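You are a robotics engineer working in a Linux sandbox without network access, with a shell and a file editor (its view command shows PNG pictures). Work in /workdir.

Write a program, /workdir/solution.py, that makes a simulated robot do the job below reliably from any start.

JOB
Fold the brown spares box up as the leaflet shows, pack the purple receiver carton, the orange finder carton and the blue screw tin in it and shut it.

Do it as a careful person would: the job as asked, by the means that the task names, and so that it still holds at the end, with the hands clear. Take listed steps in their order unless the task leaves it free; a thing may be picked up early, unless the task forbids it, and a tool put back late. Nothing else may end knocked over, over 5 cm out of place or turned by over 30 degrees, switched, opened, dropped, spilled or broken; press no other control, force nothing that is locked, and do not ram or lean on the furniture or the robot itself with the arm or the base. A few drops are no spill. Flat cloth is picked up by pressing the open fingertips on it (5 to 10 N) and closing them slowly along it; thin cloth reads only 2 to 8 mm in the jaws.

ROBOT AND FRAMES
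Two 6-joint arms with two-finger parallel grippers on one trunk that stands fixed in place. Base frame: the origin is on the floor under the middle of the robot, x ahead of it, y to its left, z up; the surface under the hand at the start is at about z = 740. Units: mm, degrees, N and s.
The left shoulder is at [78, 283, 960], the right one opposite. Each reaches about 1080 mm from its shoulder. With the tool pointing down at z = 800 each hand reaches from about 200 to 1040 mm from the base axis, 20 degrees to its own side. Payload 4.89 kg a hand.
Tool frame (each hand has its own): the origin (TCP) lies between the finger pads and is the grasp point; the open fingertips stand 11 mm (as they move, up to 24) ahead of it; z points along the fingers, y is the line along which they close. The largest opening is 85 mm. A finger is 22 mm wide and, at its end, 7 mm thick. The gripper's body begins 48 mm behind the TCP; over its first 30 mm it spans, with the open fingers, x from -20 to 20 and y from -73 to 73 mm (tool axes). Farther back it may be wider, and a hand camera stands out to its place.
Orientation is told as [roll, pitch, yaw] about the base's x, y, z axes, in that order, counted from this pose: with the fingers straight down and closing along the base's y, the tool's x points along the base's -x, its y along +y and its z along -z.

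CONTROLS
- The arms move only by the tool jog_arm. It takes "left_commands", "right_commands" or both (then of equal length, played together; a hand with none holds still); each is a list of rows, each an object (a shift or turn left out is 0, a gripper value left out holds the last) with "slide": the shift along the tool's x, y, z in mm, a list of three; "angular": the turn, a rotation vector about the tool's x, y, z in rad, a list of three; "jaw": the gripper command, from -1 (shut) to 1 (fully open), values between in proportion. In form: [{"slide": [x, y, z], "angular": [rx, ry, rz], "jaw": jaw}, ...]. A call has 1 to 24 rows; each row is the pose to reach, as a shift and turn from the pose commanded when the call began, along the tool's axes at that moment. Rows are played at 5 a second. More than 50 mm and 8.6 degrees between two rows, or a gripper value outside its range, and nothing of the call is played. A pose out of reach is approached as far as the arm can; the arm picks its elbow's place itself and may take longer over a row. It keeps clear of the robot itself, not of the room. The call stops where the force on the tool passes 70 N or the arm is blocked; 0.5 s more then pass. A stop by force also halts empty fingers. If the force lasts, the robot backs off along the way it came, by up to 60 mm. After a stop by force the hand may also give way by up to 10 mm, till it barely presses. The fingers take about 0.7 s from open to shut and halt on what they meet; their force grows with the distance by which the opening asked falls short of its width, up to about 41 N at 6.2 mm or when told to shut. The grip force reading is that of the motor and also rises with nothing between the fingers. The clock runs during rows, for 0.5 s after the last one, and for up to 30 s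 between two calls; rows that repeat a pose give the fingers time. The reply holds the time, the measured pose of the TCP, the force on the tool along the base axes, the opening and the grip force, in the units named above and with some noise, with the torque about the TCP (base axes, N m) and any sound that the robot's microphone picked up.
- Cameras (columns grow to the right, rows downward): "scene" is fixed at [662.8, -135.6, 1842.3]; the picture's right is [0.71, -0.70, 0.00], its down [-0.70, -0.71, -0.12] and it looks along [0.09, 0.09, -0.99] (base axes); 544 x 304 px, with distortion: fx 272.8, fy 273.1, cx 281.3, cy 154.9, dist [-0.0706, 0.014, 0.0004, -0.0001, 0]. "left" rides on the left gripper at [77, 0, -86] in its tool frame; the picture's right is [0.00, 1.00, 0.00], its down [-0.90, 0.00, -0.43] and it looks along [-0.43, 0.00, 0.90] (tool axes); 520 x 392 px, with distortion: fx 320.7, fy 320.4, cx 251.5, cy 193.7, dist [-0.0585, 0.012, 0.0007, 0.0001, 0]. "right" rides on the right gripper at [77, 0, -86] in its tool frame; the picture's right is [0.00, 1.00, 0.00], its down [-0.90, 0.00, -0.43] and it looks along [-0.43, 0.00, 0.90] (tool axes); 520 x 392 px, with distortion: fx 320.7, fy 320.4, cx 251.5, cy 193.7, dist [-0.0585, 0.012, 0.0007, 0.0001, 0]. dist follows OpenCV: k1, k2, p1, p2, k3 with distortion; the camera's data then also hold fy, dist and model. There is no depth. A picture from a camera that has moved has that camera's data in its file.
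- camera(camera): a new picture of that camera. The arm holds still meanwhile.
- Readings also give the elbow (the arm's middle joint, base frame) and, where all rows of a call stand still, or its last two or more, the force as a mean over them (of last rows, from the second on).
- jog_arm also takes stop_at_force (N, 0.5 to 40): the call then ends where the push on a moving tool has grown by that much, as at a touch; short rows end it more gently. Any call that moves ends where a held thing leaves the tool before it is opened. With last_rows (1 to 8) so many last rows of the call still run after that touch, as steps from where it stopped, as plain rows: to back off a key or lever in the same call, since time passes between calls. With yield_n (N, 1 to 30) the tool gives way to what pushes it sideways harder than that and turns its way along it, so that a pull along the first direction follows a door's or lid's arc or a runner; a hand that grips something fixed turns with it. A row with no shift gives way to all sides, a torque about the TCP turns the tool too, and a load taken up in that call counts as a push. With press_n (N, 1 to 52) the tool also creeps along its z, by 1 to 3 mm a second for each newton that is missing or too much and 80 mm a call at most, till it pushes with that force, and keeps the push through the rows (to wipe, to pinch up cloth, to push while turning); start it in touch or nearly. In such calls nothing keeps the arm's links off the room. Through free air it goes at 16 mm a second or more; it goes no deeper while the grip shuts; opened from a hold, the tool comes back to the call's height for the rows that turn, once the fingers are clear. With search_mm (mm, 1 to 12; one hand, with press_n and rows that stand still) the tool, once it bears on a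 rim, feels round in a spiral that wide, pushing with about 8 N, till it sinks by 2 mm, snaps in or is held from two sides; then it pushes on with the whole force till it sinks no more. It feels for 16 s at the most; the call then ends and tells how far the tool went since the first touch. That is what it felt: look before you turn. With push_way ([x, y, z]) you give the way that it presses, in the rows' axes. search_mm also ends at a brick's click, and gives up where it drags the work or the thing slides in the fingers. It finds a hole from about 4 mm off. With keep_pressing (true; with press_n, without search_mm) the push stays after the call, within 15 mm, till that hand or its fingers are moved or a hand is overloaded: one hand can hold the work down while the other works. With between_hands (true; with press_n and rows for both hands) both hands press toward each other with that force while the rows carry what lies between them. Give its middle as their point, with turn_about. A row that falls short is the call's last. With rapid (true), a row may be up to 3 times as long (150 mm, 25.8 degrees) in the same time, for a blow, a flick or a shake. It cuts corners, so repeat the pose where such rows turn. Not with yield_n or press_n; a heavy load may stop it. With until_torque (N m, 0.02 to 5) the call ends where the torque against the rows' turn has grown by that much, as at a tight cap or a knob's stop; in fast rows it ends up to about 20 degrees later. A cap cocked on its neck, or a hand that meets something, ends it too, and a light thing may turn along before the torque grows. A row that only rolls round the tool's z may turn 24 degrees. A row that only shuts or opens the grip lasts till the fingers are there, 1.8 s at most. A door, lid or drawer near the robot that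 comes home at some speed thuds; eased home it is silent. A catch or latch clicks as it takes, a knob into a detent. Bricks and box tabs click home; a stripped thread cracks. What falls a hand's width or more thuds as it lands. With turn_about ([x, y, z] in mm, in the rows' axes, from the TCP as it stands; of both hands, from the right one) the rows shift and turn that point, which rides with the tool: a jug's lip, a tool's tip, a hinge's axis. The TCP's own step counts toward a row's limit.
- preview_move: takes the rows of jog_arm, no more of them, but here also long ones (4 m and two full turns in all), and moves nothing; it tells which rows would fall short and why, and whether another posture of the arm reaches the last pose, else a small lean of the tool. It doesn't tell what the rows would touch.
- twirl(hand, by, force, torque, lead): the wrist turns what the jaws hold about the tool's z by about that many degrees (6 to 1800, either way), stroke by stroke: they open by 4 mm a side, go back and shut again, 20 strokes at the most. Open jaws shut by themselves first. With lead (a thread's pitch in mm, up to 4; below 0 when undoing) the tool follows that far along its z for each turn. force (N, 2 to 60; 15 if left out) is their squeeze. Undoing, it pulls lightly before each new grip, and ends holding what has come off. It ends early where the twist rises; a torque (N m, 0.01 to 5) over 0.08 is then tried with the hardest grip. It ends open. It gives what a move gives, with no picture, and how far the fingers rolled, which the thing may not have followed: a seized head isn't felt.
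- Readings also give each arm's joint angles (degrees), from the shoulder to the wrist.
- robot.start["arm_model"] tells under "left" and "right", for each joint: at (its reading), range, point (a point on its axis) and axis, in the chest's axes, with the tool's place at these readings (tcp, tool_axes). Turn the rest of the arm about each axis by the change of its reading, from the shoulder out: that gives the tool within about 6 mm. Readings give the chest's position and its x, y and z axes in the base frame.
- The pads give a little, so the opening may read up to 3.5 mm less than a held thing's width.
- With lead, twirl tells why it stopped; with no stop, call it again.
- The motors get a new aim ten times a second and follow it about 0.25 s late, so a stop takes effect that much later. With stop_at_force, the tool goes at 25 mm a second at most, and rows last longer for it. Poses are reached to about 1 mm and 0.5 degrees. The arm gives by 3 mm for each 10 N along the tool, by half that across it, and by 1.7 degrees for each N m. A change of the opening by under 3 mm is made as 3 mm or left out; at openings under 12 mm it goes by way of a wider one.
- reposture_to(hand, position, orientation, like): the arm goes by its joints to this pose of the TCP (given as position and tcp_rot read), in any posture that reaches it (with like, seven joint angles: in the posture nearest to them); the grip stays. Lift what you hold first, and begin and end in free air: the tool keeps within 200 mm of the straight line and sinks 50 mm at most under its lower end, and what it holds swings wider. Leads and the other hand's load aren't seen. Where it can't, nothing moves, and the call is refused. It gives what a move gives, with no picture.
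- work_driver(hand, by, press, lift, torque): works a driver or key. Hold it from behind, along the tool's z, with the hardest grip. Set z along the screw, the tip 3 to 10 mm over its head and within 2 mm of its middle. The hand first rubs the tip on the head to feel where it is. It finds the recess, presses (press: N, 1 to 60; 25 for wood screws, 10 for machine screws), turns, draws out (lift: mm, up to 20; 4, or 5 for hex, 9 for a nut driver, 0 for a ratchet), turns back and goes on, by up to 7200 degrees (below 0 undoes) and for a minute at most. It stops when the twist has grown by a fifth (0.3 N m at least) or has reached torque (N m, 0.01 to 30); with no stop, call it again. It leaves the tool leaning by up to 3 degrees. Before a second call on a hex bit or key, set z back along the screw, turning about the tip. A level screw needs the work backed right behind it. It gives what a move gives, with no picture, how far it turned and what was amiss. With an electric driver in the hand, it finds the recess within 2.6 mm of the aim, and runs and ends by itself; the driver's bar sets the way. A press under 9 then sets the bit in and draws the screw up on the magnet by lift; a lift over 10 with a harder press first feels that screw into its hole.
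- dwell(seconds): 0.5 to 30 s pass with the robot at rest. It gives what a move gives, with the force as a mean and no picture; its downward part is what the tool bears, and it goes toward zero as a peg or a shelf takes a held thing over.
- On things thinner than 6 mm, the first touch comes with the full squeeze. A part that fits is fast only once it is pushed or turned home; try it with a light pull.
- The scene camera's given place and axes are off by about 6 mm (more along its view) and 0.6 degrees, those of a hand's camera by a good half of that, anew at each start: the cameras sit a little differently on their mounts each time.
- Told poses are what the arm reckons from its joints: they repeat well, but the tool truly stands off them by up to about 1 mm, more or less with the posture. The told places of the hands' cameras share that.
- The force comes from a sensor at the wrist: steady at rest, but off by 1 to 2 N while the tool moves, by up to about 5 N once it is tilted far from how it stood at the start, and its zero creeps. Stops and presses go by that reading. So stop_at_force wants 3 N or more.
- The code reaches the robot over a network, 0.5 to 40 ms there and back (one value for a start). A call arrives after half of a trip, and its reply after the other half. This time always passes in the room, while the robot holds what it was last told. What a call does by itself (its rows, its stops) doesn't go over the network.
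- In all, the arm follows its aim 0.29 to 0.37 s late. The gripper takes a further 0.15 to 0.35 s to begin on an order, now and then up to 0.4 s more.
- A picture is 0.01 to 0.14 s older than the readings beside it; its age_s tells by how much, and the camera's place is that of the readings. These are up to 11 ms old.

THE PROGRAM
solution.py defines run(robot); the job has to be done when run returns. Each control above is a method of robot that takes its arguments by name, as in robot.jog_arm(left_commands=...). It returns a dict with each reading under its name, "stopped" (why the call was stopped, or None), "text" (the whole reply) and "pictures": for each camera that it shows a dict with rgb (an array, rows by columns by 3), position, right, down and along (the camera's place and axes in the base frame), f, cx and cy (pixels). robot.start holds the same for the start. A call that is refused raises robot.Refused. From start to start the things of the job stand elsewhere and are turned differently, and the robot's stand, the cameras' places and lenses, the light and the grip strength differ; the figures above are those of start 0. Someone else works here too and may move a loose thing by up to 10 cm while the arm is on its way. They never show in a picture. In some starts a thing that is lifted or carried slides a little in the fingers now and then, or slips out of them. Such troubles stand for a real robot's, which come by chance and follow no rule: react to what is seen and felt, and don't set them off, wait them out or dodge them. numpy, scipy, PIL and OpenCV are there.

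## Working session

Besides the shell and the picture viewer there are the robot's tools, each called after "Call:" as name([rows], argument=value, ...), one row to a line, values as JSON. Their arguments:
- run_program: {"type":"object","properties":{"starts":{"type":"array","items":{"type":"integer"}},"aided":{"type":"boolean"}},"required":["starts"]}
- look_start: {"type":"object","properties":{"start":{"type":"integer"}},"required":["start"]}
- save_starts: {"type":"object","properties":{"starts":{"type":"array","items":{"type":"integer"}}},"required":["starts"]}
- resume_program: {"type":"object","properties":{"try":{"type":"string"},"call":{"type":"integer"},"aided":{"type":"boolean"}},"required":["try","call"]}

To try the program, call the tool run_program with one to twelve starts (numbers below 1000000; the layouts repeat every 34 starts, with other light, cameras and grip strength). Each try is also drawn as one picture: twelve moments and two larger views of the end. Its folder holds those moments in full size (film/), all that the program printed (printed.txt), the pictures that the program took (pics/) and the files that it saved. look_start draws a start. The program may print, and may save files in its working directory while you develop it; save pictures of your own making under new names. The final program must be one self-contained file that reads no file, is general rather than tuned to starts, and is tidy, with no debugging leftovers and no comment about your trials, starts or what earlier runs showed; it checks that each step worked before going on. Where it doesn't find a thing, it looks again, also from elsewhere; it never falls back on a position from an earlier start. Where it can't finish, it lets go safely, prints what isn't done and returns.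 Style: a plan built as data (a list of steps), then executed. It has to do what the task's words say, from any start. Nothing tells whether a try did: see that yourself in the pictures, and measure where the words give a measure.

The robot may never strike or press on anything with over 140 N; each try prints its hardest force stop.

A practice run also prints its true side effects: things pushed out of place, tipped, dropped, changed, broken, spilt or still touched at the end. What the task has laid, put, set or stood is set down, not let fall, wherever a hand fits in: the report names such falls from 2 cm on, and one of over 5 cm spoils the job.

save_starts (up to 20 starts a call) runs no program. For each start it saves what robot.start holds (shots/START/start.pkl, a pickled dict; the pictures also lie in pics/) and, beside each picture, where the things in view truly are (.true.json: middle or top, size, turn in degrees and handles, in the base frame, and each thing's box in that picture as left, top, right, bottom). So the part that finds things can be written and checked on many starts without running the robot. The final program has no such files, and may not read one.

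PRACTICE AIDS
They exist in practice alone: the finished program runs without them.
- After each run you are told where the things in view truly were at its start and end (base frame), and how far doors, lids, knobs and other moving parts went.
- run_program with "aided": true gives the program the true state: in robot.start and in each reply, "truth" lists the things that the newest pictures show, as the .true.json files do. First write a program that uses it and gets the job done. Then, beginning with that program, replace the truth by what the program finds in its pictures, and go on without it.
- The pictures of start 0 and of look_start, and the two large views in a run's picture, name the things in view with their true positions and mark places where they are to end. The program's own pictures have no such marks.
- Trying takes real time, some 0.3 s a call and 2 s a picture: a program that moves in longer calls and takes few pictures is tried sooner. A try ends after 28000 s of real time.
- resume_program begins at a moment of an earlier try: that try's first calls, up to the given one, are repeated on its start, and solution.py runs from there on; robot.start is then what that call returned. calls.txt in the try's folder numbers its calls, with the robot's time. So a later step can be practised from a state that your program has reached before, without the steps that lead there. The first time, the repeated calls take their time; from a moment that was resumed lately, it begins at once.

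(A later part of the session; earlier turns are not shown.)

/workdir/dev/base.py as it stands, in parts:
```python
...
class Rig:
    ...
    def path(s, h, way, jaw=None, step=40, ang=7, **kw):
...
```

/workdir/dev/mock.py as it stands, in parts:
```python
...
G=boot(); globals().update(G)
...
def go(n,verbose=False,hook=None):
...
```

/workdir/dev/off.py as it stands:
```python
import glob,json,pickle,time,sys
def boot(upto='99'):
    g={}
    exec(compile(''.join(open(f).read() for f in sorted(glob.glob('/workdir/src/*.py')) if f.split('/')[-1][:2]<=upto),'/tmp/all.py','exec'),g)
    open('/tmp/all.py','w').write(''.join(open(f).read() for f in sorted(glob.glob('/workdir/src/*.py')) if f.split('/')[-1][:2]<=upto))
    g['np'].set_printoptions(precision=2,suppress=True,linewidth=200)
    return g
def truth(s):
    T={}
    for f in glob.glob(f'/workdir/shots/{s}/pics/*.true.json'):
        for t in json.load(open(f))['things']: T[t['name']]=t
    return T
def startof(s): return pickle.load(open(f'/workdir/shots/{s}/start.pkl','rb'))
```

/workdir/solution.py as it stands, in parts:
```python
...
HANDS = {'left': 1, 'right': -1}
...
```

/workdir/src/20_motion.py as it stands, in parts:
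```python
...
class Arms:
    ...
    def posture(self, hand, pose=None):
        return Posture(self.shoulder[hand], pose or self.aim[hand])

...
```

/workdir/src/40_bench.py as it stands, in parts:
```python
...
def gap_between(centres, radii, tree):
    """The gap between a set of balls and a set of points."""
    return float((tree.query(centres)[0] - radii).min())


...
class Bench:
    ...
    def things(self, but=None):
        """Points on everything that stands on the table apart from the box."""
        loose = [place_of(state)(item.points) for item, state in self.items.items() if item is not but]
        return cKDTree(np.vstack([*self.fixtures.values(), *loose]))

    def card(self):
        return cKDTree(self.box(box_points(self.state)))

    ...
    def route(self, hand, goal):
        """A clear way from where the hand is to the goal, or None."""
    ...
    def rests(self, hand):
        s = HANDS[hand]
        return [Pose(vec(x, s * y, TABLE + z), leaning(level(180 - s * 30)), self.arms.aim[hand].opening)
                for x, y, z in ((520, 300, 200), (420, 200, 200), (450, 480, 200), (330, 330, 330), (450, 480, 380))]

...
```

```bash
        things, here = self.things(), vec(*(self.state[key] for key in ('x', 'y', 'yaw')))
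        moves = sorted(itertools.product(range(-300, 301, 30), range(-300, 301, 30),
                                         range(-most_turn, most_turn + 1, 15)), key=lambda m: norm(vec(*m) * (1, 1, 2)))
        places = here + moves
        least = min(12, self.footprint_gap([here], things)[0] - 2)
        best, longest = None, 0
        for place in places[self.footprint_gap(places, things) > 18]:
            box = place_of(dict(zip(('x', 'y', 'yaw'), place)))

            def met(demand):
                return next(self.options(demand, box, things, margin=8), None)

            if not all(met(demand) for demand in demands[longest::-1]):
                continue
            path = np.linspace(here, place, 9)
            if self.footprint_gap(path, things).min() < least:
                continue
            boxes = [place_of(dict(zip(('x', 'y', 'yaw'), point))) for point in path]
            for (hand, _), grip in grips.items():
                if self.room_for(hand, [grip.placed(frame) for frame in boxes], things):
                    best = place, hand, grip, boxes
                    longest += len(list(itertools.takewhile(met, demands[longest:])))
                    break
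            if longest == len(demands):
                break
        return best
E
cat > src/45_eyes.py <<'E'


# ---------------------------------------------------------------- looking

STANDS = ((330, 400, 380), (640, 150, 400), (620, 480, 380))
CLEAR_VIEW = turn(EY, 14)


def visible_share(eye, axes, points, centres, radii):
    """The share of the points that a hand camera sees past these balls."""
    rays = points - eye
    length = np.linalg.norm(rays, axis=1)
    local = rays @ axes @ turn(EY, -25.5)
    in_frame = (abs(local[:, 0]) < 0.57 * local[:, 2]) & (abs(local[:, 1]) < 0.75 * local[:, 2])
    apart = np.linalg.norm(centres - eye, axis=1)
    along = rays / length[:, None] @ (centres - eye).T
    hidden = (apart > radii + 20) & (along > 0) & (along < length[:, None]) & (apart ** 2 - along ** 2 < (radii + 4) ** 2)
    return float(np.mean(in_frame & ~hidden.any(1)))


class Eyes:
    """Finds the things, and measures the box's place and folds."""

    def __init__(self, bench, items):
        self.bench, self.arms, self.items = bench, bench.arms, items
        self.mounts = {camera: np.zeros(6) for camera in MOUNT_SPREAD}

    def picture(self, camera):
        arms = self.arms
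        if camera in HANDS:
            arms.play(camera, [arms.aim[camera]])
        data = arms.robot.camera(camera=camera)['pictures'][camera]
        return Picture(camera, data, self.mounts[camera], [arms.posture(hand, arms.measured(hand)) for hand in HANDS])

    def view(self, hand, target, eye, point_sets, spin=None):
        """A picture from the hand's camera, from the place near the eye that shows the points best."""
        bench, arms = self.bench, self.arms
        if bench.holder is None and norm((arms.aim[OTHER[hand]].tip - target)[:2]) < 230:
            bench.park(OTHER[hand], away=260)
        other, things, card = arms.posture(OTHER[hand]), bench.things(), bench.card()
        spin = arms.posture(hand).spin if spin is None else spin
        shifts = [vec(0, 0, 0)] + [level(a) * r for r in (50, 120) for a in range(0, 360, 60)]
        choices = []
        for shift, rise, facing in itertools.product(shifts, (0, 70), range(0, 360, 30)):
            at = eye + shift + UP * rise
            axes = tool_axes(target - at, level(facing)) @ CLEAR_VIEW
            pose = Pose(at + axes @ (UP * tip_ahead(0) - CAMERA_AT), axes)
            posture = arms.posture(hand, pose)
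            centres, radii = posture.centres, posture.radii
            if posture.possible(5) and (bench.holder is None or posture.gap_to(other.centres, other.radii) > ARM_GAP) \
                    and min(gap_between(centres, radii, things), gap_between(centres, radii, card)) > 25:
                balls = np.vstack([centres, other.centres]), np.hstack([radii, other.radii])
                seen = sum(visible_share(at, axes, points, *balls) for points in point_sets) / len(point_sets)
                choices.append((100 * seen - norm(shift) / 5 - rise / 12 - abs(posture.spin - spin) / 10, pose))
        for _, pose in sorted(choices, key=lambda choice: -choice[0])[:12]:
            if bench.holder is None or bench.route(hand, pose):
                bench.travel(hand, pose)
                return self.picture(hand)
        raise Trouble(f'the {hand} hand finds no place to look from')

    def overviews(self):
        """Pictures of the whole table, with the arms in one place after another."""
        bench, arms = self.bench, self.arms
        bench.let_go()
        for x, y, z in STANDS:
            for hand, s in sorted(HANDS.items(), key=lambda pair: -pair[1] * arms.aim[pair[0]].tip[1]):
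                stand = Pose(vec(x, s * y, TABLE + z), leaning(level(180 - s * 20)))
                if bench.fixtures:
                    bench.travel(hand, stand)
                else:
                    arms.glide(hand, arms.aim[hand].opened(0).at_height(max(stand.tip[2], arms.aim[hand].tip[2])))
                    arms.glide(hand, *arms.swing(hand, arms.aim[hand], stand))
            for camera in MOUNT_SPREAD:
                yield self.picture(camera)

    # the box

    def find_box(self, picture):
        state = self.bench.state
        score, place = picture.search(picture.colour(CARD_HUE), box_marks(state), (700, 0), 550, 10, range(0, 360, 4))
        if score > 0.55:
            state.update(BOX.fit([picture], {**state, **place}, reaches=(8, 4))[0])
        return score > 0.55

    def measure(self, picture, scans):
        """Updates the box's place, and the folds named in scans, from a picture; tells whether the model fits it."""
        known = self.bench.state
        _, place = picture.search(picture.colour(CARD_HUE), box_marks(known), (known['x'], known['y']), 140, 5,
                                  known['yaw'] + np.arange(-39, 40, 3))
        free = {name: 10 if name in scans else 1.5 for name in PANELS if name in scans or known[name]}
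        results = []
        for state in (known, {**known, **place}):
            state = BOX.fit([picture], state, reaches=(12,))[0]
            if results and apart(state, results[0][0]) < 3:
                continue
            for name, (low, high) in scans.items():
                state[name] = BOX.scan(picture, state, name, np.arange(low, high + 1, 2.0))
            results.append(BOX.fit([picture], state, free, reaches=(6, 3)))
        state, match = max(results, key=lambda result: result[1])
        if match > 0.55:
            known.update(state)
        return match > 0.55

    def view_box(self, hand, target, eye, names=(), spin=None):
        box, state = self.bench.box, self.bench.state
        point_sets = [box(box_points(state)[::25])] + [box(box_points(state, [name])[::3]) for name in list(names)[:1]]
        return self.view(hand, box(target), box(eye), point_sets, spin)

    def look(self, hand, target=None, eye=None, scans=None):
        """Measures the box with a hand's camera; if that fails, from higher up, and then after finding it anew."""
        scans, target = scans or {}, vec(0, 30, 0) if target is None else target
        eye = target + UP * 320 if eye is None else eye
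        for attempt in range(3):
            if attempt == 2 and not any(self.find_box(picture) for picture in self.overviews()):
                break
            if self.measure(self.view_box(hand, target, eye + UP * 70 * min(attempt, 1), scans), scans):
                return
        raise Trouble('the box is not where and as it should be')

    # the other things

    def unexplained(self, picture):
        """The part of a picture that neither the box nor the leaflet covers."""
        leaflet = [picture.project(points) for name, points in self.bench.fixtures.items() if name == 'leaflet']
        return (1 - BOX.cover(picture, self.bench.state)) * (1 - picture.cover(leaflet))

    def find_leaflet(self, picture):
        evidence = picture.colour(CARD_HUE, 0.04) * (1 - BOX.cover(picture, self.bench.state))
        score, place = picture.search(evidence, LEAFLET_MARKS, (750, 0), 750, 8, range(0, 360, 4))
        if score > 0.5:
            _, place = picture.search(cv2.GaussianBlur(evidence, (0, 0), 2.5), LEAFLET_MARKS, (place['x'], place['y']),
                                      30, 3, place['yaw'] + np.arange(-8, 9))
            self.bench.fixtures['leaflet'] = place_of(place)(LEAFLET_POINTS)
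        return score > 0.5

    def find_item(self, item, picture, near=None, span=130):
        """The item's place if the picture shows it, near the given point or anywhere on the table."""
        evidence = picture.colour(item.hue, item.least)
        if near is None:
            top = picture.cover([picture.project(self.table_points())])
            leaflet = picture.cover([picture.project(self.bench.fixtures['leaflet'])])
            score, place = picture.search(evidence * top * (1 - leaflet), item.marks, (650, 0), 600, 4, item.yaws)
        else:
            score, place = picture.search(evidence, item.marks, near, span, 2, item.yaws)
        return place if score > 0.6 else None

    def table_points(self):
        grid = on_grid((650, 0), 30, 20.0, TABLE).reshape(-1, 3)
        return grid[self.bench.inside_table(grid) > -20]

    def chart(self, picture):
        """Outlines the table, and marks whatever else lies on it."""
        bench = self.bench
        grid = on_grid(bench.box.origin, 170, 4.0, TABLE)
        pixels, rest = picture.project(grid), self.unexplained(picture) * picture.open
        bare = cv2.morphologyEx(np.uint8(sample(picture.bare(0.62) * rest, pixels) > 0.6), cv2.MORPH_OPEN, np.ones((4, 4)))
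        labels = cv2.connectedComponents(bare, connectivity=4)[1]
        near = labels[110:230, 110:230]
        if not near.any():
            return False
        bench.table = ConvexHull(grid[labels == np.bincount(near[near > 0]).argmax()][:, :2]).equations
        other = sample((1 - picture.bare()) * cv2.erode(rest, np.ones((5, 5))), pixels) > 0.8
        self.clutter = grid[other & (bench.inside_table(grid) > 20)][::2]
        return True

    def calibrate(self, overview):
        """Finds how the cameras sit on their mounts, from several views of the flat blank."""
        pictures, middle = [overview], vec(0, 60, 0)
        for hand in HANDS:
            for y, spin in ((-30, -70), (60, 0), (150, 70)):
                pictures.append(self.view_box(hand, middle, vec(0, y, 350), spin=spin))
                self.measure(pictures[-1], {})
        state, match = BOX.fit(pictures, self.bench.state, mounts=self.mounts, reaches=(10, 6, 3))
        self.bench.state.update(state)
        return match > 0.6

    def survey(self):
        """Finds the blank, the leaflet, the table and the things to pack, and calibrates the cameras."""
        bench = self.bench
        for _ in range(3):
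            overview = next((picture for picture in self.overviews()
                             if self.find_box(picture) and self.find_leaflet(picture)), None)
            if overview is None:
                raise Trouble('the flat box and its leaflet are not to be seen')
            if self.calibrate(overview) and self.find_leaflet(overview) and self.chart(overview):
                break
        else:
            raise Trouble('the cameras do not agree on where the box lies')
        self.find_items(self.items, [overview])
        for state in bench.items.values():
            self.clutter = self.clutter[np.linalg.norm(self.clutter - place_of(state).origin, axis=1) > 60]
        bench.fixtures['clutter'] = np.vstack([self.clutter + UP * z for z in (5, 30, 55)])

    def find_items(self, items, pictures=()):
        missing = list(items)
        for picture in itertools.chain(pictures, self.overviews()):
            for item in list(missing):
                place = self.find_item(item, picture)
                if place:
                    self.bench.items[item] = place
                    missing.remove(item)
            if not missing:
                return
        raise Trouble(f'the {missing[0].name} is not to be seen')
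E
cat > src/60_steps.py <<'E'


# ---------------------------------------------------------------- the steps

FLAT = 12.0
STRIP_SPOTS = [(x, -73, 51) for x in (0, -30, 30)]


def corner(point, out, lean=0.0, facing=1):
    """A shut fingertip with its corner at the point, standing on the side 'out' of it and leaning that way."""
    return Pose(point + FINGER_HALF_WIDTH * (out * cosd(lean) - UP * sind(lean)), leaning(facing * out, out, lean))


class Step:
    """One step on the box. A variant is a tuple that begins with what speaks against it."""

    label = ''
    outcome = {}
    scans = {}
    target = eye = None

    def demand(self, bench, state):
        raise NotImplementedError

    def perform(self, bench, eyes, hand, variant):
        raise NotImplementedError

    def worked(self, state):
        raise NotImplementedError

    def check(self, bench, eyes, hand):
        bench.state.update(self.outcome)
        eyes.look(hand, self.target, self.eye, self.scans)
        return self.worked(bench.state)

    @staticmethod
    def approach(bench, hand, way):
        way = [pose.placed(bench.box) for pose in thinned(way)]
        bench.travel(hand, way[0], way[1:])

    @staticmethod
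    def follow(bench, hand, poses, step=ROW_MM):
        bench.arms.glide(hand, *(pose.placed(bench.box) for pose in poses), step=step)


class Lift(Step):
    """A shut fingertip bears on a flat panel's cut edge, lifts it by friction and pushes it over."""

    crease = out = moving = reach = bite = dwell = None

    def arc(self, variant):
        """(angle of the panel, pose) along the stroke."""
        raise NotImplementedError

    def retreat(self, way):
        raise NotImplementedError

    def edge(self, state):
        """The points of the moving panels that lie in the finger's way, as (out from the crease, height)."""
        card = box_points(state, self.moving) - self.crease
        card = card[abs(card @ cross(UP, self.out)) < 12]
        return np.column_stack([card @ self.out, card[:, 2]])

    def raised(self, state):
        edge = self.edge(state)
        across, height = edge[np.hypot(*edge.T).argmax()]
        return heading((across, height - CARD / 2))

    def way(self, state, variant):
        angle, edge = self.raised(state), self.edge(state)
        arc = [pose for a, pose in self.arc(variant) if angle < FLAT or a > min(angle, 90)]
        height = 0.6 if angle < FLAT else max(0.6, arc[0].tip[2] - 10)
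        across = edge[edge[:, 1] > min(height, edge[:, 1].max()) - 2, 0].max() + 7
        start = corner(self.crease + self.out * across + UP * height, self.out, 0, variant[1])
        return [start.at_height(max(HOVER, edge[:, 1].max() + 25)), start] + arc

    def feel_edge(self, bench, hand, start):
        """Feels for the card's top and then its edge, and bears on that. Returns how far they are off the plan."""
        arms, out, start = bench.arms, bench.box.axes @ self.out, start.placed(bench.box)
        over = start.shifted(-out * 13)
        arms.glide(hand, over.at_height(TABLE + 15))
        if not arms.touch(hand, over.at_height(TABLE - 1), 3):
            raise Trouble('the fingertip does not meet the card')
        top = arms.measured(hand).tip[2]
        rise = np.clip(top - TABLE - CARD, -2, 1.5)
        arms.glide(hand, over.at_height(top + 3), start.at_height(top + 3), *[start.shifted(UP * rise)] * 2)
        if not arms.touch(hand, start.shifted(UP * rise - out * 17), 4, 2):
            raise Trouble('the fingertip misses the edge of the card')
        wanted = self.bite * STIFFNESS
        for _ in range(6):
            short = wanted - arms.force(hand) @ out
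            if short < 0.2 * wanted:
                break
            arms.play(hand, [arms.aim[hand].shifted(-out * min(2.5, short / 3))] * 2)
        across = (bench.box.local(arms.aim[hand].tip) - self.crease) @ self.out - FINGER_HALF_WIDTH
        return self.out * (across + arms.force(hand) @ out / STIFFNESS - self.reach) + UP * rise

    def perform(self, bench, eyes, hand, variant):
        way = self.way(bench.state, variant)
        self.approach(bench, hand, way)
        if self.raised(bench.state) < FLAT:
            offset = self.feel_edge(bench, hand, way[1])
            way = [pose.shifted(offset) for pose in way[2:]]
        self.follow(bench, hand, way)
        bench.arms.wait(self.dwell)
        self.follow(bench, hand, self.retreat(way), step=20)


class Crease(Lift):
    """Bends a single panel so far over that it springs back to where it should stand."""

    bite = 4.8

    def __init__(self, name, crease, out, reach, spots, over, dwell, least, rest):
        self.label, self.name, self.moving = f'fold the {name} up', name, [name]
        self.crease, self.out, self.reach, self.spots = vec(*crease, 0), out, reach, spots
        self.over, self.dwell, self.least = over, dwell, least
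        self.outcome, self.scans = {name: rest}, {name: (0, 120)}
        self.target = self.crease - out * (45 if rest > 80 else 0)
        self.eye = self.target + UP * 290

    def arc(self, variant):
        final_lean, facing = variant
        points = []
        for a in range(5, 51, 5):
            r = self.reach - self.bite - 0.08 * a
            points.append((a, r * cosd(a) + 1.5 * sind(a), 1.0 + r * sind(a) - 1.5 * cosd(a) + 0.12 * a, 0))
        r = self.reach * sind(50)
        points += [(a, self.reach * cosd(a) - 2, r, 0) for a in (65, 78)]
        points += [(a, r * cosd(a) + 1.5 * sind(a), 1.5 + r * sind(a) - 1.5 * cosd(a), min(5 * k, final_lean))
                   for k, a in enumerate(np.linspace(95, self.over, 7))]
        return [(a, corner(self.crease + self.out * across + UP * z, self.out, lean, facing))
                for a, across, z, lean in points]

    def retreat(self, way):
        clear = way[-7].shifted(self.out * 40 + UP * 5)
        return way[-2:-8:-1] + [clear, clear.at_height(HOVER)]

    def demand(self, bench, state):
        states = [{**state, self.name: angle} for angle in (90, (90 + self.over) / 2, self.over)]
        return Demand(for_both({variant: self.way(state, variant) for variant in itertools.product((0, 10), (1, -1))}),
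                      holds_on(self.spots, *states))

    def worked(self, state):
        short = self.least - state[self.name]
        if 0 < short < 30:
            self.over, self.dwell = min(172, self.over + (short + 3) / 0.6), min(30, self.dwell + 8)
        return short <= 0


def floor_spots(s):
    return [(-s * x, y, CARD) for x in (35, 55) for y in (0, -40, 40)]


def side_wall(s):
    side = NAMED_SIDE[s]
    step = Crease(side + ' side', (s * SIDE_X, 0), s * EX, SIDE_H, floor_spots(s), over=162, dwell=20, least=89, rest=92)
    for ear in (side + ' front ear', side + ' back ear'):
        step.outcome[ear], step.scans[ear] = -30, (-60, 30)
    return step


def lid_wing(s):
    spots = [(-s * x, y, CARD) for x in (25, 50) for y in (205, 170, 235)]
    return Crease(NAMED_SIDE[s] + ' wing', (s * WING_X, 205), s * EX, WING_END - WING_X, spots,
                  over=166, dwell=7, least=89, rest=94)


def lid_flap():
    """The flap is only half creased: its spring against the front wall is what keeps the lid shut."""
    spots = [(x, y, CARD) for x in (0, -30, 30) for y in (150, 180)]
    return Crease('flap', (0, FLAP_Y), EY, FLAP_END - FLAP_Y, spots, over=112, dwell=0.5, least=42, rest=54)


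class Ear(Step):
    """A shut fingertip sweeps round an ear's crease and takes the ear along."""

    def __init__(self, s, end):
        self.s, self.end, self.side = s, end, NAMED_SIDE[s] + ' side'
        self.name = NAMED_SIDE[s] + (' front ear' if end < 0 else ' back ear')
        self.label = f'turn the {self.name} in'
        self.outcome, self.scans = {self.name: 82}, {self.name: (-50, 120), self.side: (60, 110)}
        self.target = vec(s * 45, end * 30, 0)
        self.eye = self.target + UP * 290

    def way(self, state, variant):
        s, end, axes = self.s, self.end, leaning(level(variant[1]))
        crease = vec(s * (SIDE_X + 20 / math.tan(math.radians(state[self.side]))), end * EAR_Y, 14)
        poses = []
        for a in np.linspace(min(state[self.name], 50) - 16, 160, 14):
            along, behind = vec(-s * sind(a), end * cosd(a), 0), vec(s * cosd(a), end * sind(a), 0)
            stand_off = 1.5 + FINGER_HALF_WIDTH * abs(behind @ axes[:, 0]) + SHUT_HALF_THICK * abs(behind @ axes[:, 1])
            poses.append(Pose(crease + 37 * along + stand_off * behind, axes))
        return [poses[0].at_height(HOVER)] + poses

    def demand(self, bench, state):
        ways = {(cost, facing): self.way(state, (cost, facing)) for cost, facing in ((0, 0), (0, 180), (5, 90), (5, 270))}
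        return Demand(for_both(ways), holds_on(floor_spots(self.s), *({**state, self.name: a} for a in (90, 160))))

    def perform(self, bench, eyes, hand, variant):
        way = self.way(bench.state, variant)
        self.approach(bench, hand, way)
        self.follow(bench, hand, way[1:])
        back = self.way({**bench.state, self.name: 50}, variant)
        self.follow(bench, hand, back[-2:2:-2] + [back[3].at_height(HOVER)])

    def worked(self, state):
        return state[self.name] > 66


FRONT_SPOTS = [(0, 50, CARD), (0, 35, CARD)]
FRONT_SCANS = {'front': (0, 96), 'top': (0, 100), 'inner': (0, 110)}


class FrontWall(Lift):
    """Stands the front wall up against the ears and creases its top over them."""

    label = 'stand the front wall up'
    crease, out, moving = vec(0, -WALL_Y, 0), -EY, ['front', 'top', 'inner']
    reach, bite, dwell = -INNER_END - WALL_Y, 3.2, 10
    outcome, scans = {'front': 52, 'top': 40, 'inner': 11}, FRONT_SCANS
    target, eye = vec(0, -50, 0), vec(0, -50, 320)

    def arc(self, variant):
        points = [(a, (self.reach - self.bite) * cosd(a) + 1.5 * sind(a),
                   1.0 + self.reach * sind(a) - 1.5 * cosd(a) - max(0, a - 45) * 0.6) for a in range(3, 91, 3)]
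        points += [(90 + a, -24 * sind(a), 49.5 + 24 * cosd(a)) for a in range(15, 91, 15)] + [(180, -24, 48)]
        return [(a, corner(self.crease + self.out * across + UP * z, self.out, 0, variant[1])) for a, across, z in points]

    def retreat(self, way):
        return [way[-1].shifted(vec(0, y, z)) for y, z in ((-5, 20), (-35, 50), (-60, 70))]

    def demand(self, bench, state):
        return Demand(for_both({(0, facing): self.way(state, (0, facing)) for facing in (1, -1)}),
                      holds_on(FRONT_SPOTS, state, {**state, 'front': 90, 'top': 70, 'inner': 20}))

    def worked(self, state):
        return state['front'] > 35 and state['front'] + state['top'] + state['inner'] > 75


class InnerWall(Step):
    """One pad backs the front wall while the other rolls the inner wall down over the ears, into its slots."""

    label = 'roll the inner wall in'
    outcome, scans = {'front': 90, 'top': 80, 'inner': 100}, {'front': (30, 96)}
    target, eye = vec(0, -30, 0), vec(0, -30, 300)

    @staticmethod
    def way(state, variant):
        def outer_pad(y, z, lean, opening):
            across = vec(0, cosd(lean), sind(lean))
            return Pose(vec(0, y, z) + across * opening / 2, leaning(variant[1] * EX, -EY, lean), opening)

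        def on_wall(angle, off):
            return -WALL_Y - 40 * cosd(angle) - off * sind(angle), 1.5 + 40 * sind(angle) - off * cosd(angle)

        wall, face = min(state['front'], 60), -WALL_Y - 0.5
        first = outer_pad(*on_wall(wall, 11), 45, 80)
        poses = [first.shifted(-first.axes[:, 2] * 60), first]
        poses += [outer_pad(*on_wall(a, 1.5), 48, w) for a, w in zip(np.linspace(wall, 92, 6), np.linspace(80, 72, 6))]
        poses += [outer_pad(face, z, 48, w) for z, w in ((44, 62), (44, 54), (44, 54), (36, 55), (27, 56), (18, 56))]
        for b, lean in ((0, 42), (10, 38), (20, 33), (30, 27), (40, 21), (50, 15)):
            y, z = -WALL_Y + 7 + 31 * cosd(b) + 1.5 * sind(b), 49.5 - 31 * sind(b) + 1.5 * cosd(b)
            poses.append(outer_pad(face, z - (y - face) * sind(lean) / cosd(lean), lean, (y - face) / cosd(lean)))
        return poses + [outer_pad(face - 0.5, z, lean, w) for w, z, lean in (
            (30, 15, 8), (29, 11, 4), (28, 7, 0), (24, 7, 0), (20, 8, 0), (16, 9, 0), (12, 10, 0), (8, 10, 0))]

    def demand(self, bench, state):
        return Demand(for_both({(0, facing): self.way(state, (0, facing)) for facing in (1, -1)}),
                      holds_on(FRONT_SPOTS, state, {**state, 'front': 90, 'top': 90, 'inner': 0}))

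    def perform(self, bench, eyes, hand, variant):
        way = self.way(bench.state, variant)
        self.approach(bench, hand, way)
        self.follow(bench, hand, way[1:8])
        for poses in (way[8:11], way[11:14], way[14:17], way[17:20]):
            self.follow(bench, hand, poses)
        for pose in way[20:]:
            self.follow(bench, hand, [pose] * 3)
        pinch = way[-1].shifted(EY)
        self.follow(bench, hand, [pinch.opened(0)] * 4)
        self.follow(bench, hand, [pinch.opened(30)] * 4)
        self.follow(bench, hand, [pinch.opened(30).at_height(HOVER)])

    def worked(self, state):
        if state['front'] < 80:
            state.update(top=41, inner=55)
        return state['front'] >= 80


class Tabs(Step):
    """A shut fingertip presses the top of the front wall down until both tabs are home."""

    label = 'press the tabs home'
    outcome, scans = {'front': 90, 'top': 92, 'inner': 87}, {'front': (30, 96)}
    target, eye = vec(0, -10, 0), vec(0, -10, 320)

    @staticmethod
    def way(variant):
        return [Pose(vec(0, -70, z), leaning(variant[1] * EX)) for z in (HOVER, 60, 45)]

    def demand(self, bench, state):
        return Demand(for_both({(0, facing): self.way((0, facing)) for facing in (1, -1)}))

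    def perform(self, bench, eyes, hand, variant):
        arms, way = bench.arms, self.way(variant)
        self.approach(bench, hand, way)
        self.follow(bench, hand, way[1:2])
        if not arms.touch(hand, way[2].placed(bench.box)):
            raise Trouble('the fingertip misses the top of the front wall')
        for force in (12, 28, 40):
            arms.press(hand, force)
            self.height = arms.measured(hand).tip[2] - TABLE
            if 'click' in arms.reply['text']:
                break
        arms.lift_off(hand, 40)

    def worked(self, state):
        return state['front'] >= 80 and self.height < 53.5


class RaiseLid(Step):
    """Takes the lid by one of its wings and swings it up about the back wall's crease."""

    label = 'lift the lid off the table'
    outcome, scans = {'back': 22}, {'back': (0, 80), 'lid': (-10, 30)}
    target, eye = vec(0, 100, 0), vec(0, 60, 380)

    @staticmethod
    def way(variant):
        _, lean, by, s, facing = variant
        grip = Pose(vec(s * WING_X, 205, 14), leaning(facing * EY, EY, lean), 30)
        return [grip.shifted(-grip.axes[:, 2] * 70), grip] + [
            grip.opened(0).placed(panel_frames({'back': a})['back']) for a in np.linspace(0, by, 14)]

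    def demand(self, bench, state):
        variants = [(cost, lean, by, s, facing) for cost, lean, by in ((0, 30, 70), (4, 25, 60), (6, 10, 60))
                    for s in (1, -1) for facing in (1, -1)]
        flat = {**state, 'back': 0}
        return Demand(for_both({variant: self.way(variant) for variant in variants}),
                      holds_on(STRIP_SPOTS, flat, {**state, 'back': 70}))

    def perform(self, bench, eyes, hand, variant):
        way = self.way(variant)
        self.approach(bench, hand, way)
        self.follow(bench, hand, way[1:2], step=20)
        self.follow(bench, hand, way[2:3] * 4)
        self.follow(bench, hand, way[3:])
        bench.arms.wait(10)
        self.follow(bench, hand, way[-2:-8:-1])
        loose = way[-7].opened(30)
        self.follow(bench, hand, [loose] * 4)
        self.follow(bench, hand, [loose.shifted(-loose.axes[:, 2] * 70)])

    def worked(self, state):
        return state['back'] > 11


def behind_lid(state):
    """A shut fingertip's way from behind the raised lid up to where the back wall stands upright."""
    reach = FLAP_Y + CARD / 2 - WALL_Y
    back = box_points(state)[:, 1].max() + 12
    arc = [vec(0, WALL_Y + reach * cosd(a) + 1.5, reach * sind(a) - 30) for a in np.linspace(14, 90, 12)]
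    arc = [point for point in arc if point[1] < back]
    start = vec(0, back, max(12, arc[0][2] - 15))
    return [corner(point, EY) for point in [start + UP * 60, start] + arc]


class BackWall(Step):
    """Pushes the lid up from behind until the back wall stands against the ears."""

    label = 'stand the back wall up'
    outcome, scans = {'back': 45}, {'back': (0, 90), 'lid': (-10, 30)}
    target, eye = vec(0, 30, 0), vec(0, -10, 360)

    def demand(self, bench, state):
        return Demand(for_both({(0,): behind_lid(state)}), holds_on(STRIP_SPOTS, state, {**state, 'back': 90}))

    def perform(self, bench, eyes, hand, variant):
        way = behind_lid(bench.state)
        self.approach(bench, hand, way)
        self.follow(bench, hand, way[1:])
        bench.arms.wait(6)
        back = behind_lid({**bench.state, 'back': 30})
        self.follow(bench, hand, back[-2:0:-1] + back[:1])

    def worked(self, state):
        return state['back'] > 25


def on_lid(along, lid):
    return panel_frames({'back': 90, 'lid': lid})['lid'](vec(0, LID_Y + along, 0))


def on_flap(along, lid, flap):
    return panel_frames({'back': 90, 'lid': lid, 'flap': flap})['flap'](vec(0, FLAP_Y + along, 0))


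class Shut(Step):
    """One hand pushes the lid over and then backs the box; the other tucks the flap in and pushes the lid down."""

    label = 'shut the lid'
    outcome = {'back': 89, 'lid': 90, 'flap': 86, 'left wing': 90, 'right wing': 90}
    scans = {'lid': (0, 100), 'back': (30, 94)}
    target = vec(0, 0, 30)
    over = [corner(on_lid(113, a), EY, max(0, a - 20) * 0.4) for a in range(5, 71, 5)]
    backstop = corner(vec(0, WALL_Y + 1.5, 38), EY, 20)

    @staticmethod
    def tuck(state):
        return [corner(on_flap(22, lid, flap) + EY * push, -EY, lean) for lid, flap, lean, push in (
            (71, min(state['flap'], 65), 30, 0), (70, 70, 25, 1), (70, 85, 20, 2), (70, 100, 15, 3), (72, 104, 12, 4),
            (75, 104, 10, 4), (78.5, 101, 10, 4))]

    def demand(self, bench, state):
        tuck = self.tuck(state)
        return Demand(for_both({(0,): behind_lid(state) + self.over[:10]}),
                      holds_on(STRIP_SPOTS, state, {**state, 'back': 90, 'lid': 35}),
                      [(self.over[-1], tuck[0]), (self.backstop, tuck[0]), (self.backstop, tuck[-1])])

    def perform(self, bench, eyes, hand, variant):
        arms, helper, box = bench.arms, OTHER[hand], bench.box
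        way, tuck = behind_lid(bench.state) + self.over[:9], self.tuck(bench.state)
        self.approach(bench, hand, way)
        self.follow(bench, hand, way[1:])
        bench.holder = bench.hold_key = None
        arms.lift_off(helper, 12)
        arms.glide(helper, *(arms.aim[helper].shifted(box.axes @ by) for by in (vec(0, -10, 5), vec(0, -60, 30))), step=10)
        self.follow(bench, hand, self.over[9:])
        arms.glide(helper, *arms.swing(helper, arms.aim[helper], tuck[0].shifted(vec(0, -40, 45)).placed(box)))
        self.follow(bench, helper, tuck[:1], step=15)
        self.follow(bench, hand, [self.over[-1].shifted(vec(0, 8, 20)), self.backstop.shifted(vec(0, 14, 50)),
                                  self.backstop.shifted(vec(0, 14, 0))])
        self.follow(bench, hand, [self.backstop], step=5)
        for pose in tuck[1:]:
            self.follow(bench, helper, [pose], step=5)
        self.follow(bench, helper, [tuck[-1].shifted(vec(0, -14, 2)), tuck[-1].shifted(vec(0, -20, 45))], step=8)
        push = [Pose(vec(0, -45, z), tuck[-1].axes) for z in (100, 62, 54.5)]
        self.follow(bench, helper, push[:2], step=10)
        self.follow(bench, helper, push[2:], step=3)
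        arms.wait(12)
        self.follow(bench, helper, [push[0], push[0].shifted(vec(0, -60, 30))], step=15)
        self.follow(bench, hand, [self.backstop.shifted(vec(0, 20, 0)), self.backstop.shifted(vec(0, 60, 110))], step=15)
        arms.wait(5)

    def check(self, bench, eyes, hand):
        near = np.sign(bench.box.local(bench.arms.shoulder[hand])[0])
        self.eye = vec(near * 170, -30, 330)
        return super().check(bench, eyes, hand)

    def worked(self, state):
        shut = state['back'] > 80 and state['back'] + state['lid'] > 174
        if not shut:
            state['flap'] = 56
        return shut


class Pack(Step):
    """Takes a thing across its width and sets it down on the floor of the box."""

    def __init__(self, item, x, y):
        self.item, self.label = item, f'pack the {item.name}'
        self.seat = Frame(turn(UP, 90), (x, y, CARD))

    def grip(self, variant, spare=22):
        lean, towards, facing = variant[0] * 2, variant[1], variant[2]
        return Pose(UP * (3 + FINGER_HALF_WIDTH * sind(lean)), leaning(facing * EX, towards * EX, lean),
                    self.item.size[1] + spare)

    def pick(self, bench, hand, variant):
        """The best pose in which this hand can take the item in this variant, or None."""
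        things, card, state, choices = bench.things(but=self.item), bench.card(), bench.items[self.item], []
        for turned in range(0, 360, 30 if self.item.round else 180):
            pose = self.grip(variant).placed(place_of({**state, 'yaw': state['yaw'] + turned}))
            postures = bench.room_for(hand, [pose, pose.shifted(UP * 100)], things, margin=-4)
            if postures and hand_gap(pose, card) > CARD_GAP:
                reserve = min(posture.reserve for posture in postures)
                seat = bench.arms.posture(hand, self.grip(variant).placed(bench.box.then(self.seat)))
                if reserve > 10:
                    choices.append((min(reserve, 50) - abs(postures[0].spin - seat.spin) / 10, pose))
        return max(choices, key=lambda choice: choice[0], default=(0, None))[1]

    def demand(self, bench, state):
        ways, card = {}, cKDTree(box_points(state))
        for variant in itertools.product((0, 12, 20), (1, -1), (1, -1)):
            pose = self.grip(variant, 10).placed(self.seat)
            if hand_gap(pose, card) > -2 and hand_gap(pose.shifted(UP * 65), card) > CARD_GAP:
                ways.update({(hand, variant): [pose.shifted(UP * 65), pose] for hand in HANDS
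                             if self.pick(bench, hand, variant)})
        return Demand(ways)

    def home_in(self, bench, eyes, hand, variant):
        """Hovers over the item until a picture shows it right under the hand."""
        item = self.item
        for _ in range(4):
            pick = self.pick(bench, hand, variant)
            if not pick:
                raise Trouble(f'the {item.name} is out of the {hand} hand\'s reach')
            bench.travel(hand, pick.shifted(UP * 100), [pick])
            picture, before = eyes.picture(hand), bench.items[item]
            place = eyes.find_item(item, picture, (before['x'], before['y']))
            if not place:
                raise Trouble(f'the {item.name} is not where it was')
            place['yaw'] = before['yaw'] + wrap(2 * (place['yaw'] - before['yaw'])) / 2
            fitted, match = item.body.fit([picture], place, reaches=(10, 5))
            bench.items[item] = fitted if match > 0.5 else place
            if norm((place_of(before).origin - place_of(place).origin)) < 20:
                return self.pick(bench, hand, variant) or pick
        raise Trouble(f'the {item.name} does not stay put')

    def perform(self, bench, eyes, hand, variant):
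        arms, item = bench.arms, self.item
        pick = self.home_in(bench, eyes, hand, variant)
        lay = bench.items.pop(item)
        try:
            bench.travel(hand, pick.shifted(UP * 28))
        finally:
            bench.items[item] = lay
        if arms.touch(hand, pick, 6, 5):
            raise Trouble(f'the fingers come down on the {item.name}')
        held = pick.opened(item.size[1] - 3)
        arms.glide(hand, *[held] * 5)
        print('grip', arms.reply[hand + '_opening'], arms.reply[hand + '_grasp_force'])
        arms.laden[hand] = True
        del bench.items[item]
        arms.glide(hand, held.shifted(UP * 35), step=15)
        print('lift', arms.reply[hand + '_opening'], arms.reply[hand + '_grasp_force'], arms.force(hand))
        seat = self.grip(variant, -3).placed(bench.box.then(self.seat))
        bench.travel(hand, seat.shifted(UP * 68), [seat])
        arms.glide(hand, seat.shifted(UP * 26), step=20)
        arms.touch(hand, seat.shifted(UP * -2.5), 4)
        arms.laden[hand] = False
        loose = arms.aim[hand].opened(item.size[1] + 9)
        arms.glide(hand, *[loose] * 4)
        arms.glide(hand, loose.shifted(UP * 75), step=20)

    def check(self, bench, eyes, hand):
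        """Looks into the box; if the item does not lie well within it, finds out where it is."""
        item, middle = self.item, vec(0, -10, 0)
        for rise in (320, 380):
            picture = eyes.view_box(hand, middle, middle + UP * rise, ['floor'])
            eyes.measure(picture, {})
            place = eyes.find_item(item, picture, bench.box.origin, 110)
            if place:
                rim = bench.box.local(place_of(place)(item.points))
                if abs(rim[:, 0]).max() < 74 and -60 < rim[:, 1].min() and rim[:, 1].max() < 68:
                    bench.items.pop(item, None)
                    return True
                bench.items[item] = place
                return False
        eyes.find_items([item])
        return False
E
cat > src/70_plan.py <<'E'


# ---------------------------------------------------------------- the plan

ATTEMPTS = 4
PURPLE = Item('purple receiver carton', (62, 42, 18), hue=65)
ORANGE = Item('orange finder carton', (50, 36, 19), hue=-26, least=0.07)
TIN = Item('blue screw tin', (48, 48, 18), hue=116, round_=True)


def make_plan():
    """The stages in their order; the steps within a stage may be taken in any order."""
    return [
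        [side_wall(1), side_wall(-1)],
        [Ear(1, -1), Ear(1, 1), Ear(-1, 1), Ear(-1, -1)],
        [FrontWall()],
        [InnerWall()],
        [Tabs()],
        [lid_wing(1), lid_wing(-1), lid_flap()],
        [RaiseLid()],
        [BackWall()],
        [Pack(PURPLE, -28, -21)],
        [Pack(ORANGE, 28, -24)],
        [Pack(TIN, 14, 35)],
        [Shut()],
    ]


def move_box(bench, eyes, steps):
    """Slides the box to where the arms can do as many of the coming steps as possible."""
    arms, state, demands = bench.arms, dict(bench.state), []
    for step in steps:
        demands.append(step.demand(bench, state))
        state.update(step.outcome)
    walls = [s for s in (1, -1) if bench.state[NAMED_SIDE[s] + ' side'] > 75]
    grips = {(s, facing): Pose(vec(s * SIDE_X, 0, 22), leaning(facing * EY)) for s in walls for facing in (1, -1)}
    if not walls:
        grips = {(y, x): Pose(vec(0, y, CARD), leaning(level(x))) for y in (60, 0, 130) for x in (0, 90, 180, 270)}
    choice = bench.better_place(demands, for_both(grips), 120 if walls else 0)
    if not choice:
        raise Trouble('there is no place on the table where the arms can go on with the box')
    place, hand, grip, boxes = choice
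    path = [grip.placed(box) for box in boxes]
    bench.let_go()
    bench.travel(hand, path[0].opened(36 if walls else 0).at_height(TABLE + HOVER), path)
    if walls:
        arms.glide(hand, path[0].opened(36), step=15)
        arms.glide(hand, *path[:1] * 4)
        arms.glide(hand, *path, step=14)
        arms.glide(hand, *[path[-1].opened(30)] * 4)
        arms.glide(hand, path[-1].opened(30).at_height(TABLE + HOVER))
    else:
        arms.glide(hand, path[0].shifted(UP * 6))
        arms.touch(hand, path[0].shifted(UP * -6))
        arms.press(hand, 20, [pose.at_height(arms.aim[hand].tip[2]) for pose in path], step=12)
        arms.lift_off(hand, HOVER)
    bench.state.update(zip(('x', 'y', 'yaw'), place))
    eyes.look(hand)


def choose(bench, eyes, stage, later):
    """The step of this stage that the arms can do best, with its option; the box is moved if there is none."""
    for _ in range(3):
        demands = {step: step.demand(bench, bench.state) for step in stage}
        options = {step: bench.cast(demand) for step, demand in demands.items()}
        possible = [step for step in stage if options[step]]
        if possible:
            step = max(possible, key=lambda step: options[step][0])
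            return step, demands[step], options[step]
        move_box(bench, eyes, stage + later)
    raise Trouble('the arms cannot get at the box')


def attempt(bench, eyes, step, demand, option):
    """Does a step once, and tells whether it worked."""
    _, hand, variant, key = option
    try:
        if key is None:
            bench.let_go()
        elif (bench.holder, bench.hold_key) != (OTHER[hand], key):
            planned = dict(bench.state)
            bench.hold(OTHER[hand], key, demand.holds[key].placed(bench.box))
            eyes.look(hand, step.target)
            if apart(bench.state, planned) > 12:
                bench.let_go()
                return False
        step.perform(bench, eyes, hand, variant)
    except Trouble as trouble:
        print(f'{step.label}: {trouble}')
        bench.free_hands()
    return step.check(bench, eyes, hand)


def execute(bench, eyes, plan):
    """Works through the plan and strikes out each step once it is seen to be done."""
    failures = collections.Counter()
    while plan:
        step, demand, option = choose(bench, eyes, plan[0], sum(plan[1:], []))
        if attempt(bench, eyes, step, demand, option):
            print(f'done: {step.label}')
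            plan[0].remove(step)
            if not plan[0]:
                plan.pop(0)
        else:
            failures[step] += 1
            if failures[step] == ATTEMPTS:
                raise Trouble(f'cannot {step.label}')


def run(robot):
    bench, plan = Bench(robot), make_plan()
    eyes = Eyes(bench, [PURPLE, ORANGE, TIN])
    try:
        eyes.survey()
        execute(bench, eyes, plan)
        print('The box is folded, packed and shut.')
    except (Trouble, robot.Refused) as trouble:
        print(f'Stopped: {trouble}. Not done: ' + '; '.join(step.label for stage in plan for step in stage))
    with contextlib.suppress(Trouble, robot.Refused):
        bench.free_hands()
E
python - <<'E'
p='/workdir/src/10_geometry.py'; s=open(p).read()
s=s.replace("import functools\n","import collections\nimport contextlib\nimport functools\n").replace("from scipy.spatial import cKDTree","from scipy.spatial import ConvexHull, cKDTree")
s=s.replace('''    @property
    def possible(self):
        return self.reserve > 6 and abs(self.spin) < 168
''','''    def possible(self, margin=0):
        return self.reserve > 6 + margin and abs(self.spin) < 166 - margin / 2
''')
s=s.replace('''(state['x'], state['y'], TABLE))
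''','''(state['x'], state['y'], TABLE))


def apart(one, other):
    """About how far the parts of the box have moved between two places."""
    return math.hypot(one['x'] - other['x'], one['y'] - other['y']) + 2.5 * abs(wrap(one['yaw'] - other['yaw']))
''')
s=s.replace("CAMERA_AT = vec(77, 0, -86)\n","CAMERA_AT = vec(77, 0, -86)\nLOAD_BALLS = np.array([(x, y, -6) for x in (-21, 0, 21) for y in (-12, 12)])\n")
open(p,'w').write(s)
p='/workdir/src/20_motion.py'; s=open(p).read()
s=s.replace("""        if min(pose.tip[2] for pose in poses) < 732:
            raise Trouble('too low')
""","""        if min(pose.tip[2] for pose in poses) < TABLE - 25:
            raise Trouble('a planned pose lies under the table top')
""")
open(p,'w').write(s)
p='/workdir/src/30_vision.py'; s=open(p).read()
s=s.replace("def fit(self, pictures, state, free=(), mounts","def fit(self, pictures, state, free=None, mounts").replace("**dict.fromkeys(free, 12)}","**(free or {})}")
s=s.replace('''Returns the new state and the share of the expected outline that was found to match."""''','''Returns the new state and the least share of a picture's expected outline that was found to match."""''')
s=s.replace('''            return np.hstack([((self.edges(picture, now)[0][face, piece] - points) * normals).sum(1) + 0.3 * glare
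                              for picture, (face, piece, points, normals, _), glare
                              in zip(pictures, outlines, values[len(spread):])])
''','''            return [((self.edges(picture, now)[0][face, piece] - points) * normals).sum(1) + 0.3 * glare
                    for picture, (face, piece, points, normals, _), glare
                    in zip(pictures, outlines, values[len(spread):])]
''').replace("miss = misses(values) / (0.25 * reach)","miss = np.hstack(misses(values)) / (0.25 * reach)")
s=s.replace('''        matching = np.count_nonzero(abs(misses(values)) < 1.5)
        return unpacked(values), matching / max(20, sum(outline[4] for outline in outlines))
''','''        return unpacked(values), min(np.count_nonzero(abs(miss) < 1.5) / max(15, outline[4])
                                     for miss, outline in zip(misses(values), outlines))
''')
s=s.replace('''    def __init__(self, name, size, hue, round_=False):
        self.name, self.size, self.hue, self.round = name, vec(*size), hue, round_
''','''    def __init__(self, name, size, hue, least=0.0, round_=False):
        self.name, self.size, self.hue, self.least, self.round = name, vec(*size), hue, least, round_
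''')
s=s.replace('''LEAFLET_POINTS = np.array([EX * x + point for x in np.linspace(-212, 212, 25) for k in np.linspace(0, 1, 18)
                           for point in (LEAFLET_SLOPE * k, LEAFLET_SLOPE * k + EY * 195 * (1 - k))])''','''LEAFLET_POINTS = np.array([vec(x, y, 8) + LEAFLET_SLOPE * k for x in np.linspace(-225, 225, 27)
                           for k in np.linspace(0, 1, 19) for y in np.linspace(-12, 200 - 190 * k, 5 if abs(x) > 220 else 2)])''')
open(p,'w').write(s)
E
cat > dev/mock.py <<'E'
import sys; sys.path.insert(0,'/workdir/dev')
from off import *
import traceback
G=boot(); globals().update(G)
class MockArms(Arms):
    rows=0; calls=0
    def measured(s,hand): return s.aim[hand] if hasattr(s,'aim') and hand in s.aim else Arms.measured(s,hand)
    def force(s,hand): return vec(0,0,0)
    def play(s,hand,poses,**o):
        for p in poses:
            q=s.posture(hand,p); ot=s.posture(OTHER[hand])
            if q.reserve<0 or abs(q.spin)>169.5: s.bad.add('reach %s %s'%(s.tag,hand))
            if q.gap_to(ot.centres,ot.radii)<0: s.bad.add('arms %s'%s.tag)
        s.rows+=len(poses)+4*math.ceil(len(poses)/24); s.calls+=1; s.aim[hand]=poses[-1]; return True
    def touch(s,hand,goal,force=4,step=4):
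        if force==6: s.aim[hand]=goal; return False
        s.aim[hand]=Pose((s.aim[hand].tip+goal.tip)/2,goal.axes,goal.opening); s.rows+=10; return True
    def wait(s,t): s.rows+=5*t
def go(n,verbose=False,hook=None):
    class R: Refused=KeyError
    r=R(); r.start=startof(n); T=truth(n); G['Arms']=MockArms
    b=Bench(r); a=b.arms; a.bad=set(); a.tag='survey'; e=Eyes(b,[PURPLE,ORANGE,TIN]); t0=time.time(); log=[]
    P=Picture('scene',r.start['pictures']['scene'],np.zeros(6),[a.posture(h) for h in HANDS])
    e.find_box(P); tb=T['brown spares box']
    # shift the camera so that the blank is where it truly is
    true=place_of(dict(x=tb['centre'][0],y=tb['centre'][1],yaw=tb['yaw'])); seen=b.box
    P.frame=true.then(Frame(seen.axes.T,-seen.axes.T@seen.origin)).then(P.frame); b.state.update(x=tb['centre'][0],y=tb['centre'][1],yaw=tb['yaw'])
    e.picture=lambda cam:(setattr(a,'pics',getattr(a,'pics',0)+1),None)[1]
    next(e.overviews()); e.find_leaflet(P); e.chart(P)
    for it in e.items:
        t=T.get(it.name) or dict(centre=(880,-300),yaw=0); b.items[it]=dict(x=t['centre'][0],y=t['centre'][1],yaw=t['yaw'])
    for st in b.items.values(): e.clutter=e.clutter[np.linalg.norm(e.clutter-place_of(st).origin,axis=1)>60]
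    b.fixtures['clutter']=np.vstack([e.clutter+UP*z for z in (5,30,55)])
    if hook: return hook(b,e,P,r)
    e.measure=lambda p,s:True
    e.find_item=lambda it,p,near=None,span=0: dict(b.items[it]) if it in b.items else dict(x=b.box.origin[0],y=b.box.origin[1],yaw=0)
    for it in e.items: it.body.fit=lambda ps,st,**k:(st,1)
    Lift.feel_edge=lambda s,b,h,p:(setattr(a,'rows',a.rows+45),a.aim.__setitem__(h,p.placed(b.box)),vec(0,0,0))[2]
    plan=make_plan()
    mb,at=MB,AT
    def move(b,e,steps):
        a.tag='move'; o=dict(b.state); t=time.time(); mb(b,e,steps); log.append('MOVE(%.0f,%.0f,%.0f;%.0fs)'%(*(b.state[k]-o[k] for k in ('x','y','yaw')),time.time()-t))
    def att(b,e,step,d,o):
        a.tag=getattr(step,'name',type(step).__name__); ok=at(b,e,step,d,o); log.append(''.join(w[0] for w in a.tag.split()).lower()+(o[1][0].upper())+('' if ok else '!')+(str(o[2])+str(o[3]) if verbose else '')); return ok
    G['move_box'],G['attempt']=move,att
    G['print']=lambda *x:None if x[0].startswith(('done','grip','lift ')) or x[0]=='lift' else log.append('<'+x[0]+'>')
    try:
        for hand in HANDS:
            for y,spin in ((-30,-70),(60,0),(150,70)): e.view_box(hand,vec(0,60,0),vec(0,y,350),spin=spin)
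        execute(b,e,plan); res='OK'
    except Trouble as t: res='FAIL '+str(t)
    print(n,'(%d %d %d)'%(*tb['centre'][:2],tb['yaw']),res,'sim%.0f cpu%.0f pics%d'%(a.rows/5,time.time()-t0,a.pics),' '.join(log),a.bad or '',flush=True)
MB,AT=move_box,attempt
if __name__=='__main__':
    for n in sys.argv[1:]: go(int(n.rstrip('v')),n.endswith('v'))
E
export OMP_NUM_THREADS=1 OPENBLAS_NUM_THREADS=1; timeout 500 python dev/mock.py 19v
```

```text
19 (778 56 178) FAIL the right arm finds no place out of the way sim107 cpu6 pics9 rsL(0, 1)((-55, 40, 3.0), 42, 120, 1) 
```

```bash
cd /workdir; export OMP_NUM_THREADS=1 OPENBLAS_NUM_THREADS=1; sed -i "s/except Trouble as t: res='FAIL '+str(t)/except Trouble as t:\n        res='FAIL '+str(t)\n        if verbose: traceback.print_exc(limit=-6); G['B']=b/" dev/mock.py; cat > /tmp/t.py <<'E'
import sys; sys.path.insert(0,'/workdir/dev')
from mock import *
go(19,True); b=G['B']; a=b.arms
for h in HANDS: print(h,a.aim[h].tip,a.aim[h].axes[:,2],a.posture(h).spin)
print(b.holder)
for r in b.rests('right'):
    p=a.posture('right',r); print(r.tip,p.reserve,p.spin,gap_between(p.centres,p.radii,b.things()),gap_between(p.centres,p.radii,b.card()),bool(b.route('right',r)))
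E
python /tmp/t.py 2>&1 | cut -c1-200
```

```text
Traceback (most recent call last):
  File "/workdir/dev/mock.py", line 42, in move
    a.tag='move'; o=dict(b.state); t=time.time(); mb(b,e,steps); log.append('MOVE(%.0f,%.0f,%.0f;%.0fs)'%(*(b.state[k]-o[k] for k in ('x','y','yaw')),time.time()-t))
                                                  ~~^^^^^^^^^^^
  File "/tmp/all.py", line 1705, in move_box
    eyes.look(hand)
    ~~~~~~~~~^^^^^^
  File "/tmp/all.py", line 1007, in look
    if self.measure(self.view_box(hand, target, eye + UP * 70 * min(attempt, 1), scans), scans):
                    ~~~~~~~~~~~~~^^^^^^^^^^^^^^^^^^^^^^^^^^^^^^^^^^^^^^^^^^^^^^^^^^^^^^
  File "/tmp/all.py", line 998, in view_box
    return self.view(hand, box(target), box(eye), point_sets, spin)
           ~~~~~~~~~^^^^^^^^^^^^^^^^^^^^^^^^^^^^^^^^^^^^^^^^^^^^^^^
  File "/tmp/all.py", line 930, in view
    bench.park(OTHER[hand], away=260)
    ~~~~~~~~~~^^^^^^^^^^^^^^^^^^^^^^^
  File "/tmp/all.py", line 750, in park
    raise Trouble(f'the {hand} arm finds no place out of the way')
Trouble: the right arm finds no place out of the way
19 (778 56 178) FAIL the right arm finds no place out of the way sim107 cpu6 pics9 rsL(0, 1)((-55, 40, 3.0), 42, 120, 1) 
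left [695.28 -98.71 820.  ] [ 0.  0. -1.] 102.82840014494343
right [827.73  21.32 830.  ] [-0.31  0.59 -0.74] 113.75004721614143
None
[ 520. -300.  940.] 202.48836833795548 31.75103670916986 299.5787625560214 209.16389730133247 False
[ 420. -200.  940.] 157.6323911127123 17.088911429684178 404.9678504757461 260.9096522491607 False
[ 450. -480.  940.] 135.70768691993004 58.59832559301206 235.51936961071934 271.5016639192767 False
[ 330. -330. 1070.] 174.67176369408298 39.653108880959124 455.69836651068624 413.3437954098777 False
[ 450. -480. 1120.] 274.4695896554494 58.59832559301206 374.8555396304207 421.78201672203323 False
```

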